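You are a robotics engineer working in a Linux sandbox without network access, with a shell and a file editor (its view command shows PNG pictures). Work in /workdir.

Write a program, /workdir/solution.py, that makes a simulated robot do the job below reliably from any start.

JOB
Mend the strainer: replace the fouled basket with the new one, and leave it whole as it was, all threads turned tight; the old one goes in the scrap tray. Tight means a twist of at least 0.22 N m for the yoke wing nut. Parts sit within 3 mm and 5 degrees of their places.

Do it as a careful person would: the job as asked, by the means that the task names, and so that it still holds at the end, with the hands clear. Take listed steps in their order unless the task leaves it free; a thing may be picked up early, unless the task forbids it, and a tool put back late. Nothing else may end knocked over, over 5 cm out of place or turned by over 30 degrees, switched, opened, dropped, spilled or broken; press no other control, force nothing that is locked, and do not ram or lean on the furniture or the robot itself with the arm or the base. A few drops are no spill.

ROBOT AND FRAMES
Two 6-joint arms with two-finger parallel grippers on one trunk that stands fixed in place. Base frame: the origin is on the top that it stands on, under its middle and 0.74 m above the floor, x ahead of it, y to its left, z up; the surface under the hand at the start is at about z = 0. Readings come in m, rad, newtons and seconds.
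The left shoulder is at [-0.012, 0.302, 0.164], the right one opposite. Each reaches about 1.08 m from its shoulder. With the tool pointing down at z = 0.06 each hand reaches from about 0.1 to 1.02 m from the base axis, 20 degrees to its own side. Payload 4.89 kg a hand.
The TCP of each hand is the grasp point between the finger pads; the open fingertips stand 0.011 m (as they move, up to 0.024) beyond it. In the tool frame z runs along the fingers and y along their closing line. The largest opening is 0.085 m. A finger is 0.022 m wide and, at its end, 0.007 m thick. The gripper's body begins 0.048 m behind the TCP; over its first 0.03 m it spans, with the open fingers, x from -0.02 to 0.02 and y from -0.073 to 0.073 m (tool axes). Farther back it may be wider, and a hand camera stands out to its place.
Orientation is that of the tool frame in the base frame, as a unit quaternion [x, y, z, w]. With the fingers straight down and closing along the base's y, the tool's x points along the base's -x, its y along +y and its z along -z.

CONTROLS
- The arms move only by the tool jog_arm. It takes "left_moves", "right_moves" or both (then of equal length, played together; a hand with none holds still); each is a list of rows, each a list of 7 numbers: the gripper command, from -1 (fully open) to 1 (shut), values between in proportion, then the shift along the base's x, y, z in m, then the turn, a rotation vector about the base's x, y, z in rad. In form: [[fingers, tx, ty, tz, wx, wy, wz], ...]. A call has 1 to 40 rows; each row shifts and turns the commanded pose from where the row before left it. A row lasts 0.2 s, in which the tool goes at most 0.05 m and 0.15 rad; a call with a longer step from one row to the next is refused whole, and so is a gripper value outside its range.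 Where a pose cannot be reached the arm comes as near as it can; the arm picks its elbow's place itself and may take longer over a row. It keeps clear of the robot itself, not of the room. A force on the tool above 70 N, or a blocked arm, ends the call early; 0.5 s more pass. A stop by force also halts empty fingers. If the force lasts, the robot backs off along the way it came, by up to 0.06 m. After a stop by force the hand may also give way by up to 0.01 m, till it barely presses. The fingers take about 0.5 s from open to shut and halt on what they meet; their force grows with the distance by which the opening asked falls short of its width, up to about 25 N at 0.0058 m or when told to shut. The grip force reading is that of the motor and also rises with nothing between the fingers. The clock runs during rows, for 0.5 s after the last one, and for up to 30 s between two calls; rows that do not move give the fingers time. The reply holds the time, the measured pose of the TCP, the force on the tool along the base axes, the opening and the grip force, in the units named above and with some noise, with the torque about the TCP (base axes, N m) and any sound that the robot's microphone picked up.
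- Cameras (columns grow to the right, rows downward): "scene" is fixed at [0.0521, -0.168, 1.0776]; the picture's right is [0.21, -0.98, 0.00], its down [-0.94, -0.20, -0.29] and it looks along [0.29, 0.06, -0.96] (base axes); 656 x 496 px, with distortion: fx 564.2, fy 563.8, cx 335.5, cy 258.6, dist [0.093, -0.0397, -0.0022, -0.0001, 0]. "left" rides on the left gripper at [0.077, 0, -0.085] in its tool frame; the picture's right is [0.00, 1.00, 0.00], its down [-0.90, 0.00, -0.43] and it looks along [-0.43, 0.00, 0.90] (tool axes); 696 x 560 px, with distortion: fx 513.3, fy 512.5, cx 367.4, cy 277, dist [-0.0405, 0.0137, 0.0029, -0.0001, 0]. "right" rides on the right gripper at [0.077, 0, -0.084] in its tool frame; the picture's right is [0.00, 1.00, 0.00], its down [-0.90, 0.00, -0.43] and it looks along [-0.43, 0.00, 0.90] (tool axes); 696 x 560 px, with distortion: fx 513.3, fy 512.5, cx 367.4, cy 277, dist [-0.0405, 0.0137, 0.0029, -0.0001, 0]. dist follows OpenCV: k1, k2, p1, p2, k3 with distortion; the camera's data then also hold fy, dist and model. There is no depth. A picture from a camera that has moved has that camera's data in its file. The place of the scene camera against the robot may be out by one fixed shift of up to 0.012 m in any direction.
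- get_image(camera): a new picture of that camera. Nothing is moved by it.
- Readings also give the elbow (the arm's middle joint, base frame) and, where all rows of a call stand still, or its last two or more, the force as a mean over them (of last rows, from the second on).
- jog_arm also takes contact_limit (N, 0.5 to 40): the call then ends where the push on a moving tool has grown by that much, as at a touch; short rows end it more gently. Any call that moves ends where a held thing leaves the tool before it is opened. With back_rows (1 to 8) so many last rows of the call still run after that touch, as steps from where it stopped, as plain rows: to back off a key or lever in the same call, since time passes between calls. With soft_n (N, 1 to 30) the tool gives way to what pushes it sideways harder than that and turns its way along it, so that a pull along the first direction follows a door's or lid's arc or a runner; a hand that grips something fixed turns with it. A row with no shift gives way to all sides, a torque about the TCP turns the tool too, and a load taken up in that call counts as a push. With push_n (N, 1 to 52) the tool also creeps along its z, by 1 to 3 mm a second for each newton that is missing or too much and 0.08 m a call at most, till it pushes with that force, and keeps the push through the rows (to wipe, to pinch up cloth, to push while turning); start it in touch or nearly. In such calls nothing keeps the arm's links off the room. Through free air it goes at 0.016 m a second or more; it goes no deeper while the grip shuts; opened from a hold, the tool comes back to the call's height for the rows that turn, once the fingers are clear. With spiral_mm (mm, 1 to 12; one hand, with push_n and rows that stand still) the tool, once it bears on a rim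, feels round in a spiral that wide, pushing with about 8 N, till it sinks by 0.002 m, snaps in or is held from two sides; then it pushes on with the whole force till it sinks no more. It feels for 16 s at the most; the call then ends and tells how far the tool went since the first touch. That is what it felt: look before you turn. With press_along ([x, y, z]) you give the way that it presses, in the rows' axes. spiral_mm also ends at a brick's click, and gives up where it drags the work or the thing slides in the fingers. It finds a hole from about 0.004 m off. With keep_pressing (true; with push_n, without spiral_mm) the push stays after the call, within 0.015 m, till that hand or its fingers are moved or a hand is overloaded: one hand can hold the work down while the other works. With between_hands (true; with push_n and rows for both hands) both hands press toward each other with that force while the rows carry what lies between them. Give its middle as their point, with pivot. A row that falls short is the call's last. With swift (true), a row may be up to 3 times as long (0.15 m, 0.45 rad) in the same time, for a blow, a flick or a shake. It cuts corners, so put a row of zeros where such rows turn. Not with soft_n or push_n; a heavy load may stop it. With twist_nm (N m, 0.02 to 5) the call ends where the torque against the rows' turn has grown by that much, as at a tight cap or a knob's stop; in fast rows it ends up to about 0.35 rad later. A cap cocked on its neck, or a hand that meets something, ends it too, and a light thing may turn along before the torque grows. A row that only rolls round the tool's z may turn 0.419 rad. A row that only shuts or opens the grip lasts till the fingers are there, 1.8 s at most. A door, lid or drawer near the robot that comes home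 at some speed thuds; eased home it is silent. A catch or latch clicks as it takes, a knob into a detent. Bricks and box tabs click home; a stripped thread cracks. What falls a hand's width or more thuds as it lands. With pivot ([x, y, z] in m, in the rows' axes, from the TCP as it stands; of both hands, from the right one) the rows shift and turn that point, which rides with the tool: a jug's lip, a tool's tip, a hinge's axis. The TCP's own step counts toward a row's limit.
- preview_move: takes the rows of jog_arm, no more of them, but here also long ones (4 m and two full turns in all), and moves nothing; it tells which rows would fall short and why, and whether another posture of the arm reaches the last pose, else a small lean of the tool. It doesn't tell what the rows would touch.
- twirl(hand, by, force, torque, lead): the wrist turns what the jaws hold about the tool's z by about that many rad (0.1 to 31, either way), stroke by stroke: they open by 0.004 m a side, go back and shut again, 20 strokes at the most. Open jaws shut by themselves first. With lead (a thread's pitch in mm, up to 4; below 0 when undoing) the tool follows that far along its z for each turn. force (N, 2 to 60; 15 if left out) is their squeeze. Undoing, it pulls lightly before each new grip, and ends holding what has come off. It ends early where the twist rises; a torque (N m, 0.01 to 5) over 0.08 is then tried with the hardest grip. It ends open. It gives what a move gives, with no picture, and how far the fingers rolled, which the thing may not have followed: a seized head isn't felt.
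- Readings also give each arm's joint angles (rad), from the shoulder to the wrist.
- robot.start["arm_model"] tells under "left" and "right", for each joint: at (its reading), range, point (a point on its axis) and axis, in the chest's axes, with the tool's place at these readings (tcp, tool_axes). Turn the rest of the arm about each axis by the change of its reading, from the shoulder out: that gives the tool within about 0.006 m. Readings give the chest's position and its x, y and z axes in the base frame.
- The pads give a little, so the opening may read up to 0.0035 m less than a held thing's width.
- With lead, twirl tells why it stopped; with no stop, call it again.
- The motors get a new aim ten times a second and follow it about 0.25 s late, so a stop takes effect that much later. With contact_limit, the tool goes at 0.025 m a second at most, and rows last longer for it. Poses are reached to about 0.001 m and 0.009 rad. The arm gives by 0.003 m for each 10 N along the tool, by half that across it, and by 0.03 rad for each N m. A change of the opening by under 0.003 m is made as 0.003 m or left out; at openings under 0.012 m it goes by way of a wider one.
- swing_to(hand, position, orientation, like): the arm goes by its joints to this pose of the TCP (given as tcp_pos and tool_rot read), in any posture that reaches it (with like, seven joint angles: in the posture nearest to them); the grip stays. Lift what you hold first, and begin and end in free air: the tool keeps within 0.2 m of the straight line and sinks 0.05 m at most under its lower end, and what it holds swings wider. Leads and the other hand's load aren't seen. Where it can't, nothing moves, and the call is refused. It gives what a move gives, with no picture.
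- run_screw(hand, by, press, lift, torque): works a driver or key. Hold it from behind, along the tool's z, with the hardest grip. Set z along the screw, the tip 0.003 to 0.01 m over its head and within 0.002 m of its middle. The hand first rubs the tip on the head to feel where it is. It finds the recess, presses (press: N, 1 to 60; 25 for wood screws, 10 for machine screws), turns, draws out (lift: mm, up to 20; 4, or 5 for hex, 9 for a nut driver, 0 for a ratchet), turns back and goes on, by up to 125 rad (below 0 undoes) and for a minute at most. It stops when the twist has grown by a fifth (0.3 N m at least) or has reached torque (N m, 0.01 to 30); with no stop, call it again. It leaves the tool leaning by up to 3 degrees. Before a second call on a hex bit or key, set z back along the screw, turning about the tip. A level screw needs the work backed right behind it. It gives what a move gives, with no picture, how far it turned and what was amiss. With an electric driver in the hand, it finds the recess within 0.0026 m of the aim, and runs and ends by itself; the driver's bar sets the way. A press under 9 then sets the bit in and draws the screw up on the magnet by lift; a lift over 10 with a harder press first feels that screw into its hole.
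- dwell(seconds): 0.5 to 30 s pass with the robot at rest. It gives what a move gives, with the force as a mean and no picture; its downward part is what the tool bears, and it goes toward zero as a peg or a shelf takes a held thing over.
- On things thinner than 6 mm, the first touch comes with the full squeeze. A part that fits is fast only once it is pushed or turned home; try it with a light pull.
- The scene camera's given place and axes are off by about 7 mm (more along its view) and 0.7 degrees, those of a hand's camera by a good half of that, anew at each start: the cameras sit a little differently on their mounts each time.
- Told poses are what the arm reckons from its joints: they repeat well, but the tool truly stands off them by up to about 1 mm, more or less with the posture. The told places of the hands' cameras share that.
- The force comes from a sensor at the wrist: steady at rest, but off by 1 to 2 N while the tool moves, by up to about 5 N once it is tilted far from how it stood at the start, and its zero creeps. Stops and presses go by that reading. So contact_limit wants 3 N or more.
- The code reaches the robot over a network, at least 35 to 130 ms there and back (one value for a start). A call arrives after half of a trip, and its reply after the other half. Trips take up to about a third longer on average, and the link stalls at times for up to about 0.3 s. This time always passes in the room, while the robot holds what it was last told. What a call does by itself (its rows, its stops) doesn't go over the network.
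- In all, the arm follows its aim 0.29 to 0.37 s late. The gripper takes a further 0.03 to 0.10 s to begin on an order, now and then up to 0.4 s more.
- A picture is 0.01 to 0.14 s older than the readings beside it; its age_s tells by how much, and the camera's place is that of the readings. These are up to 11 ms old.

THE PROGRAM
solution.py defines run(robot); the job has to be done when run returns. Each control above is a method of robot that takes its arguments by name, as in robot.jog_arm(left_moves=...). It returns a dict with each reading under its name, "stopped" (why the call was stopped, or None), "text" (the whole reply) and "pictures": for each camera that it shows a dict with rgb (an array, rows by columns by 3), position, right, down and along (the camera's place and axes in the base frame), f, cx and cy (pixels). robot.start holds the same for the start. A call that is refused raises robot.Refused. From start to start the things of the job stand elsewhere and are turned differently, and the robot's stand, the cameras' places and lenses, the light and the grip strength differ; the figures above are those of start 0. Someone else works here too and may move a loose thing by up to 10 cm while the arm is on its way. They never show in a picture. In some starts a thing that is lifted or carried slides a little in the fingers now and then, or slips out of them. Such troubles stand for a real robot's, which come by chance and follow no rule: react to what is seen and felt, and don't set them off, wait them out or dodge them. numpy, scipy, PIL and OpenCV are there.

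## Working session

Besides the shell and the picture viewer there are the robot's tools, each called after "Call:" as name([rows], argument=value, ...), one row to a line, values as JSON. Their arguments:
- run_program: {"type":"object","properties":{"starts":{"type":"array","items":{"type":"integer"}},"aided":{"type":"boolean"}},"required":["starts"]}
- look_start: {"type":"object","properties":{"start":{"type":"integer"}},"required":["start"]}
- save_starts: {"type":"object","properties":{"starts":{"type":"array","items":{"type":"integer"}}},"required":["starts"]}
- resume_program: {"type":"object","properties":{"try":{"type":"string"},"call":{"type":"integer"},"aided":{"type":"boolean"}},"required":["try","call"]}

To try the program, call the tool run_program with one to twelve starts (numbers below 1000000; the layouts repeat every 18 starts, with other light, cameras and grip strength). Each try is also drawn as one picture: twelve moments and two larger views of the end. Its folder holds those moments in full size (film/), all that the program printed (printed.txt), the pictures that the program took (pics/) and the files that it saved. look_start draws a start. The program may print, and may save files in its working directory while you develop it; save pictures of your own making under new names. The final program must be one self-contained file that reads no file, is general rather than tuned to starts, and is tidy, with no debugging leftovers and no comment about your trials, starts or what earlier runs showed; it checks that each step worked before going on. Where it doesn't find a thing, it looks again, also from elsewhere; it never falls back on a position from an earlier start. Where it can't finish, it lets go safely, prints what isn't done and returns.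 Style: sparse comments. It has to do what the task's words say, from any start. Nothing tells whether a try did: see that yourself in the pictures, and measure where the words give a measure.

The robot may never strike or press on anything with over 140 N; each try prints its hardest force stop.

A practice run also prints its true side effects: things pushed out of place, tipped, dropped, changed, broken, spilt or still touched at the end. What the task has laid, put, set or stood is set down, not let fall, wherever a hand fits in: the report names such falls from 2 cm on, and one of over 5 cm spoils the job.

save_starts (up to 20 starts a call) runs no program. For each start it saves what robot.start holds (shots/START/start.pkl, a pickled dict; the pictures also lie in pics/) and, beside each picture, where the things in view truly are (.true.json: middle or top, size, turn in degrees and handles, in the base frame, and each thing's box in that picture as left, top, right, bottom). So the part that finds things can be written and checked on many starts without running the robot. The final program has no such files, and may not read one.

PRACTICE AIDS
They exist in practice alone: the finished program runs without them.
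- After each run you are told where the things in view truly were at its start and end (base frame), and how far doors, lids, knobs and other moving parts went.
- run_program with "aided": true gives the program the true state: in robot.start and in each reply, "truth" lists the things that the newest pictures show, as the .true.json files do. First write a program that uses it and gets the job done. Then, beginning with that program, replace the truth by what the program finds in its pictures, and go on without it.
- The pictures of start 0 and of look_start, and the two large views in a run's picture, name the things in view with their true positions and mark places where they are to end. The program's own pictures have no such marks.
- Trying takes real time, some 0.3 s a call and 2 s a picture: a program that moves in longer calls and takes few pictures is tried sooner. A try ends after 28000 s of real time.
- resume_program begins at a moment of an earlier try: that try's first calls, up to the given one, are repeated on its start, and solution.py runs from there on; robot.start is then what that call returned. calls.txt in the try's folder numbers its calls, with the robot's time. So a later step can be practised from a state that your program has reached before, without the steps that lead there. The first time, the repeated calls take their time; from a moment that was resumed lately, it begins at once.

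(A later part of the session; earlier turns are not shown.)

```bash
cd /workdir; grep -v "preview\|look\|see new" runs/038_start160/log.txt | cut -c1-230 | head -120; tail -1 runs/038_start160/log.txt
```

```text
[ 370.9 c149] == step 1 survey
[ 370.9 c149] == step 2 remove wing nut
[ 370.9 c149] == step 3 remove wing nut
[ 370.9 c149] == step 4 remove yoke
[ 370.9 c149] == step 5 remove lid
[ 370.9 c149] == step 6 scrap fouled basket
[ 370.9 c149] >> find fouled basket
   150 t374.0 n12 g-1.0 d[ 37.  -79.9   6.9] w[-15.5  25.4 -69.9]  -> p[ 324.7 -107.2  341.5] F[ 0.5  0.7 -1. ] M0.03 w85.3 j 0.42 0.38  
[ 374.0 c151]   pot [ 291.  -106.9    0. ] y83.5 t0.0 s0.50/1966  | err [ 0.   1.1 -0. ] a0 tilt0 studs [('[ 0.1 -0.1]', 0.4), ('[ 0.2 -0.2]', 0.43)]
   152 t375.6 n2 g0.6 d[-0.   0.  -0.2] w[-0.  0.  0.]  -> p[ 324.6 -107.4  341.5] F[ 0.3  0.9 -0.9] M0.03 w15.2 j 0.42 0.38  
[ 375.6 c153]   hunt [('[ 292.8 -106.5  158.4]', 120, 0.36), ('[ 266.5 -115.4  169.9]', 55, 0.3), ('[ 301.5 -104.6  157. ]', 90, 0.29)]
   154 t410.8 n22 g-1.0 d[-31.8   0.7 -31.3] w[ 33.6 -25.5 148.7]  -> p[ 292.9 -107.6  310.3] F[-0.4  0.3 -1. ] M0.01 w85.3 j 0.58 -2.11  
   156 t415.1 n18 g-1.0 d[-0.   0.2 -0.2] w[  -0.    -0.  -120.3]  -> p[ 292.9 -107.5  310.2] F[ 0.1 -0.3 -0.3] M0.00 w85.3 j 0.58 -0.01  
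   158 t419.4 n18 g-1.0 d[-0.   0.2 -0.1] w[  -0.     0.  -120.4]  -> p[ 292.6 -107.6  309.9] F[ 0.1  0.4 -0.4] M0.02 w85.3 j 0.58 2.10  
[ 419.4 c159]   inspect [ 306.6 -101.9  124.4] y-94.5 t49.4 s0.32/6426  | err [ 2.4  0.9 -0.3] a-0 tilt47
[ 419.4 c159]   SETTLE fouled basket  [ 306.6 -101.9  124.4] y85.5 t49.4 s0.00/0  | err [ 2.4  0.9 -0.3] a-0 tilt47
   160 t446.4 n14 g-1.0 d[ 18.8 242.9  31.1] w[18.3 25.5 84.1]  -> p[310.8 135.7 341.1] F[-0.6 -0.1 -0.4] M-0.02 w85.3 j 0.80 0.75  
[ 446.4 c161]   tray True [274.8 133.9  -1. ] y92.7 t0.0 s0.84/781  | err [-1.2  0.9 -1. ] a-0 tilt0
   162 t450.9 n7 g-1.0 d[ -14.7 -253.3  -38.6] w[0. 0. 0.]  -> p[ 295.8 -117.9  302.6] F[0.  0.2 0. ] M0.01 w85.3 j 0.43 0.39  
[ 450.9 c163]   see fouled basket True [ 306.6 -101.   124.4] y86.0 t49.4 s0.35/1620  | err [ 2.5  1.5 -0.3] a-0 tilt47
   164 t454.5 n2 g-1.0 d[ 0.2  0.7 -0.1] w[-0. -0.  0.]  -> p[ 295.9 -117.6  302.7] F[ 0.1  0.7 -0.2] M0.03 w85.3 j 0.43 0.39  
[ 454.5 c165]   see fouled basket True [ 306.5 -100.8  124.4] y86.0 t49.4 s0.35/1619  | err [ 2.5  1.5 -0.3] a0 tilt47
[ 454.5 c165] >> seize fouled basket
[ 454.5 c166]   grasp (3, (0, 0, 0.07), 0.008, 0.057, 0.08) [ 255.5 -110.9  178.9] z [ 0.9 -6.7 -7.4] x [-7.3 -5.5  4. ] least -3.14
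   167 t461.3 n16 g-0.9 d[-49.1  66.  -56.8] w[-33.1 -13.9  49.1]  -> p[247.9 -51.4 246.4] F[-0.5  0.4 -1.4] M0.02 w80.4 j 1.02 0.38  
[ 461.3 c168]   see fouled basket True [305.8 -99.1 124.4] y87.6 t49.4 s0.34/1880  | err [ 2.1  2.  -0.3] a2 tilt47
   169 t467.5 n2 g-0.9 d[-2.2  0.1 -0.3] w[-0.  -0.   1.6]  -> p[245.5 -50.3 245.4] F[-0.1  0.5 -1.1] M-0.01 w80.4 j 1.03 0.37  
   170 t472.8 n23 g-0.9 d[  9.6 -60.  -66.7] w[-0. -0. -0.] [('contact_limit', 5)] -> p[ 254.5 -110.2  179.6] F[-0.4  0.1 -0.6] M0.03 w80.4 j 0.95 0.29  
[ 472.8 c171]   see fouled basket True [305.6 -99.1 124.4] y87.7 t49.4 s0.36/3209  | err [ 1.9  2.  -0.3] a2 tilt47
   172 t485.3 n2 g-0.9 d[-0.2 -0.   0. ] w[0. 0. 0.]  -> p[ 254.4 -110.2  179.6] F[-0.5  0.4 -0.2] M0.02 w80.4 j 0.95 0.29  
   173 t487.0 n1 g1.0 d[0. 0. 0.] w[0. 0. 0.]  -> p[ 254.3 -110.3  179.8] F[-0.7  0.3  0.3] M0.01 w58.0 j 0.95 0.29  
[ 487.0 c173] >> lift fouled basket
   174 t489.2 n8 g1.0 d[ 0.   0.  30.6] w[0. 0. 0.] [('contact_limit', 9)] -> p[ 254.  -111.1  209.6] F[-0.6  0.  -2.7] M0.03 w58.0 j 0.95 0.29  
   175 t490.4 n3 g1.0 d[-9.4 58.8 65.7] w[0. 0. 0.]  -> p[244.6 -51.8 274.9] F[ 0.  -0.2 -1.7] M-0.02 w58.0 j 1.03 0.37  
[ 490.4 c176]   place [267.  113.5  27.5] y-32.5 t49.4 s0.00/0 room 0.0 lean 42 least -3.14
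   177 t496.0 n24 g1.0 d[ 37.6 215.1  15.6] w[  20.5   14.1 -117.5]  -> p[282.5 163.5 290.5] F[0.  0.5 0. ] M0.04 w57.6 j 0.74 1.90  
[ 496.0 c178]   tray True [275.5 134.7  -1.2] y92.7 t0.0 s0.79/348  | err [-0.5  1.7 -1.2] a-0 tilt0
[ 496.0 c178] >> set_down
   179 t500.3 n5 g1.0 d[   0.    -0.  -157.9] w[ 0.  -0.  -0.2]  -> p[282.4 163.3 132.7] F[ 0.6  0.8 -0.8] M0.10 w57.6 j 0.74 1.91  
   181 t502.0 n5 g1.0 d[  0.1  -0.  -38. ] w[0. 0. 0.]  -> p[282.4 163.4  94.9] F[ 0.2 -0.4 -0.5] M-0.02 w57.6 j 0.74 1.91  
   182 t503.6 n4 g1.0 d[  0.    0.  -12.1] w[0. 0. 0.] [('contact_limit', 3.5)] -> p[282.5 163.7  85.1] F[-0.5  0.   1.4] M-0.02 w57.6 j 0.74 1.91 stopped in row 4 (right hand): the force on the tool changed by as much as was aske
[ 503.6 c182] >> let_go
   183 t504.6 n1 g-0.9 d[0. 0. 0.] w[0. 0. 0.]  -> p[282.5 163.7  85. ] F[-0.2  0.3  0.8] M-0.01 w80.8 j 0.74 1.91  
   184 t505.9 n3 g-0.9 d[ 53.6 -20.6  63.7] w[0. 0. 0.]  -> p[335.7 142.3 148.9] F[-0.3 -0.3 -0.3] M-0.05 w80.8 j 0.67 1.82  
[ 505.9 c184] >> recover
   185 t506.9 n1 g-1.0 d[0. 0. 0.] w[0. 0. 0.]  -> p[335.6 142.4 148.9] F[-0.6 -0.5 -0.4] M-0.05 w85.3 j 0.67 1.82  
   186 t509.6 n10 g-1.0 d[24.2 -9.8 29.9] w[-0.2 -0.2 -0. ] [('contact_limit', 12)] -> p[359.8 132.9 178.5] F[ 0.   0.6 -0.2] M0.04 w85.3 j 0.63 1.78  
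[ 509.6 c186] >> find fouled basket
   187 t513.2 n15 g-1.0 d[ -36.2 -239.8  162.3] w[ 25.3 -22.6  64.9]  -> p[ 323.6 -107.4  340.6] F[0.3 1.4 0.1] M0.07 w85.3 j 0.42 0.39  
[ 513.2 c188]   pot [ 291. -107.    0.] y83.5 t0.0 s0.66/1968  | err [ 0.  1. -0.] a0 tilt0 studs [('[ 0.1 -0.2]', 0.4), ('[ 0.1 -0.1]', 0.4)]
   189 t515.6 n8 g-1.0 d[-17.3 265.8   0.2] w[ 0. -0.  0.]  -> p[306.4 159.2 340.8] F[ 0.1  0.5 -0.5] M0.02 w85.3 j 0.83 0.77  
[ 515.6 c190]   hunt [('[261.5 165.8  40.3]', 90, 0.31), ('[246.5 134.6  25.9]', 90, 0.27), ('[261.  161.4  25.5]', 90, 0.27)]
   191 t551.2 n25 g-1.0 d[-45.3   6.9 -90.9] w[ 39.4 -25.4 172.9]  -> p[260.9 166.5 250.4] F[0.1 0.1 0.1] M0.02 w85.3 j 1.02 -2.10  
   193 t555.6 n18 g-1.0 d[ 0.1 -0.1 -0.2] w[  -0.    -0.  -120.2]  -> p[261.  166.3 249.9] F[0.2 0.2 0.1] M0.02 w85.3 j 1.02 -0.00  
   195 t559.9 n18 g-1.0 d[ 0.1 -0.1  0.1] w[   0.     0.  -120.4]  -> p[261.6 166.5 250.3] F[-0.1  0.6 -0.4] M0.01 w85.3 j 1.02 2.10  
[ 559.9 c196]   inspect [238.5 109.7  40.7] y-18.9 t90.7 s0.35/3803  | err [-0.2 -0.   2. ] a36 tilt85
[ 559.9 c196]   SETTLE fouled basket  [238.5 109.7  40.7] y-18.9 t90.7 s0.35/3803  | err [-0.2 -0.   2. ] a36 tilt85
   197 t581.5 n11 g-1.0 d[ 47.2 -31.2  90.9] w[13.4 25.5 59.7]  -> p[308.3 135.2 341. ] F[-0.1  0.4 -0.9] M0.00 w85.3 j 0.80 0.75  
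[ 581.5 c198]   tray True [274.5 134.1  -0.9] y92.8 t0.0 s0.82/772  | err [-0.5  1.1 -0.9] a-0 tilt0
   199 t586.1 n6 g-1.0 d[-12.6  30.2 -84.6] w[-0.   0.  -0.1]  -> p[295.7 165.5 256.4] F[0.3 0.1 0.6] M-0.01 w85.3 j 0.85 0.80  
[ 586.1 c200]   see fouled basket True [237.8 109.6  40.7] y-18.9 t90.7 s0.35/816  | err [-0.9 -0.2  2. ] a36 tilt85
   201 t588.7 n2 g-1.0 d[-0.6 -0.2  0. ] w[0. 0. 0.]  -> p[294.6 165.7 256.7] F[-0.3  0.2 -0.5] M0.00 w85.3 j 0.85 0.80  
[ 588.7 c202]   see fouled basket True [237.9 109.9  40.7] y-18.8 t90.7 s0.37/816  | err [-0.9  0.2  2. ] a36 tilt85
[ 588.7 c202] >> seize fouled basket
[ 588.7 c203]   grasp (3, (0, 0, 0.07), 0.008, 0.057, 0.08) [267.2 176.7  51.5] z [-1.  -2.3 -9.7] x [-3.9 -8.9  2.5] least -3.14
   204 t594.3 n16 g-0.9 d[ -22.7   24.  -152.6] w[  5.1 -12.1  65.9]  -> p[272.2 189.  104.3] F[-0.4  0.3 -0.7] M0.03 w80.4 j 1.04 -0.12  
[ 594.3 c205]   see fouled basket True [238.6 109.7  40.7] y-18.7 t90.7 s0.26/1617  | err [-0.2 -0.   2. ] a36 tilt85
   206 t599.1 n2 g-0.9 d[ 0.6 -0.2 -0.2] w[0.  0.  0.1]  -> p[273.3 188.9 104.3] F[ 0.1  0.4 -0.7] M0.00 w80.4 j 1.04 -0.12  
   207 t602.6 n14 g-0.9 d[ -5.4 -12.3 -52.6] w[0. 0. 0.] [('contact_limit', 5)] -> p[267.6 176.7  50.8] F[-0.3  0.5  0.3] M0.02 w80.4 j 1.03 -0.12  
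[ 602.6 c208]   see fouled basket False [238.6 109.7  40.7] y-18.7 t90.7 s0.26/1617  | err [-0.2 -0.   2. ] a36 tilt85
[ 602.6 c208] !! seize the fouled basket is not where it was
[ 602.6 c208] >> recover
   209 t610.6 n1 g-1.0 d[0. 0. 0.] w[0. 0. 0.]  -> p[267.7 176.7  51. ] F[-0.1  0.7  0.2] M0.02 w85.3 j 1.03 -0.12  
   210 t613.3 n10 g-1.0 d[ 3.8  9.3 38.2] w[-0.  -0.1 -0.1] [('contact_limit', 12)] -> p[271.3 185.9  89.2] F[-0.2  0.7 -0.5] M0.00 w85.3 j 1.04 -0.12  
[ 613.3 c210] >> find fouled basket
   211 t617.5 n18 g-1.0 d[  52.7 -292.8  251.3] w[ -5.6  12.5 -65.8]  -> p[ 323.5 -107.4  340.5] F[-0.1  0.8 -0.6] M0.05 w85.3 j 0.42 0.39  
[ 617.5 c212]   pot [ 291. -107.    0.] y83.5 t0.0 s0.67/1961  | err [ 0.  1. -0.] a0 tilt0 studs [('[ 0.1 -0.1]', 0.38), ('[ 0.1 -0.1]', 0.42)]
   213 t619.9 n8 g0.6 d[-28.1 272.1   0.3] w[-0.  0.  0.]  -> p[295.4 165.3 340.1] F[ 0.1 -0.1 -0.1] M-0.02 w14.9 j 0.85 0.80  
[ 619.9 c214]   hunt [('[262.1 165.4  44.9]', 90, 0.37), ('[262.1 161.1  25.7]', 90, 0.3), ('[278.9   3.2 194.6]', 30, 0.25)]
   215 t655.7 n25 g-1.0 d[-33.8   0.4 -90.6] w[ 39.3 -25.5 173. ]  -> p[261.6 165.2 250.1] F[0.  0.4 0.3] M0.03 w85.3 j 1.02 -2.10  
   217 t660.0 n18 g-1.0 d[ 0.1  0.  -0. ] w[  -0.    -0.  -120.4]  -> p[261.7 165.2 249.6] F[0.1 0.1 0. ] M0.01 w85.3 j 1.02 0.00  
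   219 t664.3 n18 g-1.0 d[0.1 0.  0.2] w[  -0.     0.  -120.3]  -> p[261.9 165.5 249.1] F[ 0.  -0.2  0. ] M0.01 w85.3 j 1.02 2.10  
[ 664.3 c220]   inspect [238.4 109.9  41.3] y-18.2 t90.8 s0.35/3823  | err [-0.3  0.1  2.5] a37 tilt85
[ 664.3 c220]   SETTLE fouled basket  [238.4 109.9  41.3] y-18.2 t90.8 s0.35/3823  | err [-0.3  0.1  2.5] a37 tilt85
   221 t689.8 n11 g-1.0 d[ 45.6 -31.3  91.5] w[13.4 25.5 59.7]  -> p[307.8 133.5 341.8] F[-1.3  0.2 -0.5] M-0.01 w85.3 j 0.80 0.75  
[ 689.8 c222]   tray True [274.4 133.9  -1. ] y92.8 t0.0 s0.82/771  | err [-0.6  0.9 -1. ] a-0 tilt0
   223 t694.1 n4 g-1.0 d[-11.7  31.1 -84.7] w[-0.  0.  0.]  -> p[295.9 164.8 256.8] F[-0.4  0.2  0.4] M-0.01 w85.3 j 0.84 0.80  
[ 694.1 c224]   see fouled basket True [237.9 109.7  41.3] y-18.1 t90.8 s0.35/817  | err [-0.9 -0.   2.5] a37 tilt85
   225 t696.9 n2 g-1.0 d[-0.6 -0.1 -0.1] w[0.  0.  0.1]  -> p[296.  164.7 256.8] F[-0.4  0.5 -0.1] M0.02 w85.3 j 0.84 0.80  
[ 696.9 c226]   see fouled basket True [237.9 109.8  41.3] y-18.1 t90.8 s0.35/816  | err [-0.9  0.   2.5] a37 tilt85
[ 696.9 c226] >> seize fouled basket
[ 696.9 c227]   grasp (3, (0, 0, 0.07), 0.008, 0.057, 0.08) [266.  173.9  52.4] z [  0.  -0. -10.] x [-4.  -9.2 -0. ] least -3.14
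   228 t702.5 n15 g-0.9 d[ -29.5    8.9 -152.1] w[ 14.7 -25.5  64.2]  -> p[266.1 173.7 104.4] F[-0.7  0.6  0.4] M0.01 w80.4 j 1.02 -0.14  
[ 702.5 c229]   see fouled basket True [239.2 110.1  41.3] y-17.9 t90.8 s0.28/1825  | err [0.2 0.5 2.5] a37 tilt85
   230 t708.2 n2 g-0.9 d[1.  0.5 0.1] w[-0.  -0.   0.2]  -> p[267.2 174.8 104.2] F[-0.1  0.2 -0.1] M0.01 w80.4 j 1.02 -0.14  
   231 t711.6 n14 g-0.9 d[ -0.   -0.1 -52. ] w[-0.   0.   0.1] [('contact_limit', 5)] -> p[267.2 174.9  53.1] F[-0.5  0.3  0.2] M0.02 w80.4 j 1.02 -0.14  
[ 711.6 c232]   see fouled basket False [239.2 110.1  41.3] y-17.9 t90.8 s0.28/1825  | err [0.2 0.5 2.5] a37 tilt85
[ 711.6 c232] !! seize the fouled basket is not where it was
[ 711.6 c232] >> recover
   233 t724.0 n1 g-1.0 d[0. 0. 0.] w[0. 0. 0.]  -> p[267.2 174.8  53.1] F[-0.3 -0.1 -0.2] M0.02 w85.3 j 1.02 -0.14  
   234 t727.0 n11 g-1.0 d[ 0.1  0.4 40.7] w[ 0.1 -0.1 -0.1] [('contact_limit', 12)] -> p[267.3 174.5  93.7] F[-0.4  0.2 -0.7] M0.00 w85.3 j 1.02 -0.14  
[ 727.0 c234] == step 7 install new basket
   235 t728.8 n6 g-1.0 d[  0.    0.  236.9] w[0. 0. 0.]  -> p[266.7 174.1 330.5] F[-0.4  0.4 -0.9] M0.00 w85.3 j 1.02 -0.14  
[ 728.8 c235] end cpu 415
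[ 728.8 c235] end cpu 415
```

```bash
cd /workdir; ls; ls src dev/v5; md5sum solution.py runs/033_start163/solution.py; wc -l src/*.py; diff dev/v5/c_job.py src/c_job.py; diff dev/v5/b_arm.py src/b_arm.py
```

```text
build.py
dev
pics
runs
shots
solution.py
src
start0
dev/v5:
a_vision.py
b_arm.py
c_job.py
z_dev.py

src:
a_vision.py
b_arm.py
c_job.py
z_dev.py
zz_extra.py
d4b03fcc45125e5f5594665d932dc151  solution.py
813a566bae9367512097929255cadf62  runs/033_start163/solution.py
  465 src/a_vision.py
  207 src/b_arm.py
  844 src/c_job.py
   96 src/z_dev.py
    8 src/zz_extra.py
 1620 total
8a9
> TRIES = 12
26c27
<              Grip(ROUND, (0, 0, 0.04), 0.008, 0.048, 0.066), Grip(ROUND, (0, 0, 0.003), 0.001, 0.061, 0.08))
---
>              Grip(ROUND, (0, 0, 0.04), 0.008, 0.048, 0.066))
34c35
< BASKET_POSES = (0, 0), (90, 0), (90, 45), (90, 90), (90, 135), (30, 0), (30, 90), (125, 45)
---
> BASKET_POSES = (0, 0), (30, 0), (30, 90), (55, 0), (55, 90), (90, 0), (90, 60), (90, 120), (120, 45)
93,96d93
< def best(*bodies):
<     return max(bodies, key=lambda body: body.score)
< 
< 
109c106
<         self.setbacks, self.picked = 0, []
---
>         self.setbacks, self.vain_searches, self.picked = 0, 0, []
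310c307
<         solids, fits = [Body(BORE, self.pot.p), *self.bodies(part)], []
---
>         others, solids, fits = self.around(part), [Body(BORE, self.pot.p), *self.bodies(part)], []
312,316c309
<             for guess in self.hunt(views[0], part, [(spot, 0.03)])[:4]:
<                 body = pinpoint(views, guess, self.around(part))
<                 skin = body.world(part.shape.skin)
<                 if body.bottom > -0.008 and max(np.mean(solid.gaps(skin) < -MM) for solid in solids) < 0.1:
<                     fits.append(body)
---
>             fits += [pinpoint(views, guess, others) for guess in self.hunt(views[0], part, [(spot, 0.03)])[:4]]
318c311,317
<         return max(fits, key=merit, default=Body(part.shape, spot))
---
>         fits += [polish(views, body, others) for body in sorted(fits, key=merit)[-3:]]
> 
>         def possible(body):
>             skin = body.world(part.shape.skin)
>             return body.bottom > -0.008 and max(np.mean(solid.gaps(skin) < -MM) for solid in solids) < 0.1
> 
>         return max(filter(possible, fits), key=merit, default=Body(part.shape, spot))
322c321,322
<         part.lost, tried = True, [-UP]
---
>         part.lost, tried, likeliest = True, [-UP], Body(part.shape, UP)
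>         needed = {NUT: 0.38, LID: 0.4, YOKE: 0.5}.get(part.shape, FOUND)
333,336c333,339
<                     body = self.inspect(part, [view, *self.look_round(spot)], spot)
<                     if body.score > {NUT: 0.38, LID: 0.4, YOKE: 0.5}.get(part.shape, FOUND):
<                         return self.settle(part, body)
<         raise Trouble(f'the {part.name} is not to be found')
---
>                     likeliest = best(likeliest, self.inspect(part, [view, *self.look_round(spot)], spot))
>                     if likeliest.score > needed:
>                         return self.settle(part, likeliest)
>         self.vain_searches += 1
>         if likeliest.score < 0.8 * needed:
>             raise Trouble(f'the {part.name} is not to be found')
>         self.settle(part, likeliest)
341a345,346
>         if body.R[:, 0] @ part.body.R[:, 0] < 0:
>             body = body.moved(spin=turn(body.R[:, 2] * PI))
466c471
<         raise Trouble(f'the {part.name} is out of reach')
---
>         raise OutOfReach(f'the {part.name} cannot be gripped where it is')
519a525,544
>     def drag(self, part):
>         """Draws a low part into the open, with the shut fingers pressed on its top."""
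>         arm, skin, goal = self.arm, part.body.world(part.shape.skin), self.free_spots()[0]
>         top = np.r_[part.body.middle[:2], part.body.corners[:, 2].max()]
>         part.lost = True
> 
>         def worth(way):
>             gaps = [min(self.gaps(skin + share * way).min(), 0.03) for share in (0.2, 0.5, 1)]
>             return sum(gaps) - 0.2 * norm(top + way - goal) + 2 * min(norm((top + way)[:2] - arm.base), 0.3)
> 
>         way = max((turn(0, 0, a)[0] * 0.04 for a in np.arange(16) * PI / 8), key=worth)
>         turns = [pointing(yaw, pitch) for yaw in np.arange(12) * PI / 6 for pitch in PITCHES[:5]]
>         options = [(0, top - fingertip(0) * R[:, 2], R, MM, 0.06) for R in turns]
>         if top[2] < 0.075 and (option := self.pick(options)):
>             p, R = option[1:3]
>             self.go(p - 0.06 * R[:, 2], R, MM)
>             arm.move((p + UP * 0.012, R))
>             if arm.feel_to(p[2] - 0.006):
>                 arm.wipe(way)
> 
521,523c546,550
<         if self.held is not part:
<             if not part.seated:
<                 self.locate(part)
---
>         if self.held is part:
>             return
>         if not part.seated:
>             self.locate(part)
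>         try:
525c552,556
<             self.lift(part)
---
>         except OutOfReach:
>             if not part.seated:
>                 self.drag(part)
>             raise
>         self.lift(part)
762,763c793,796
<         self.picked = []
<         for self.setbacks in range(10):
---
>         self.vain_searches, self.picked = 0, []
>         for self.setbacks in range(TRIES):
>             if self.vain_searches > 2:
>                 break
17a18,21
> class OutOfReach(Trouble):
>     """There is no room for the hand to grip a part."""
> 
> 
181a186,190
>         self.aim_p, self.aim_R = self.p - UP * 0.002, self.R
> 
>     def wipe(self, shift):
>         """Slides along while pressing down."""
>         self.send(self.rows([(self.aim_p + shift, self.aim_R)], step=0.006), push_n=10, press_along=[0, 0, -1])
```

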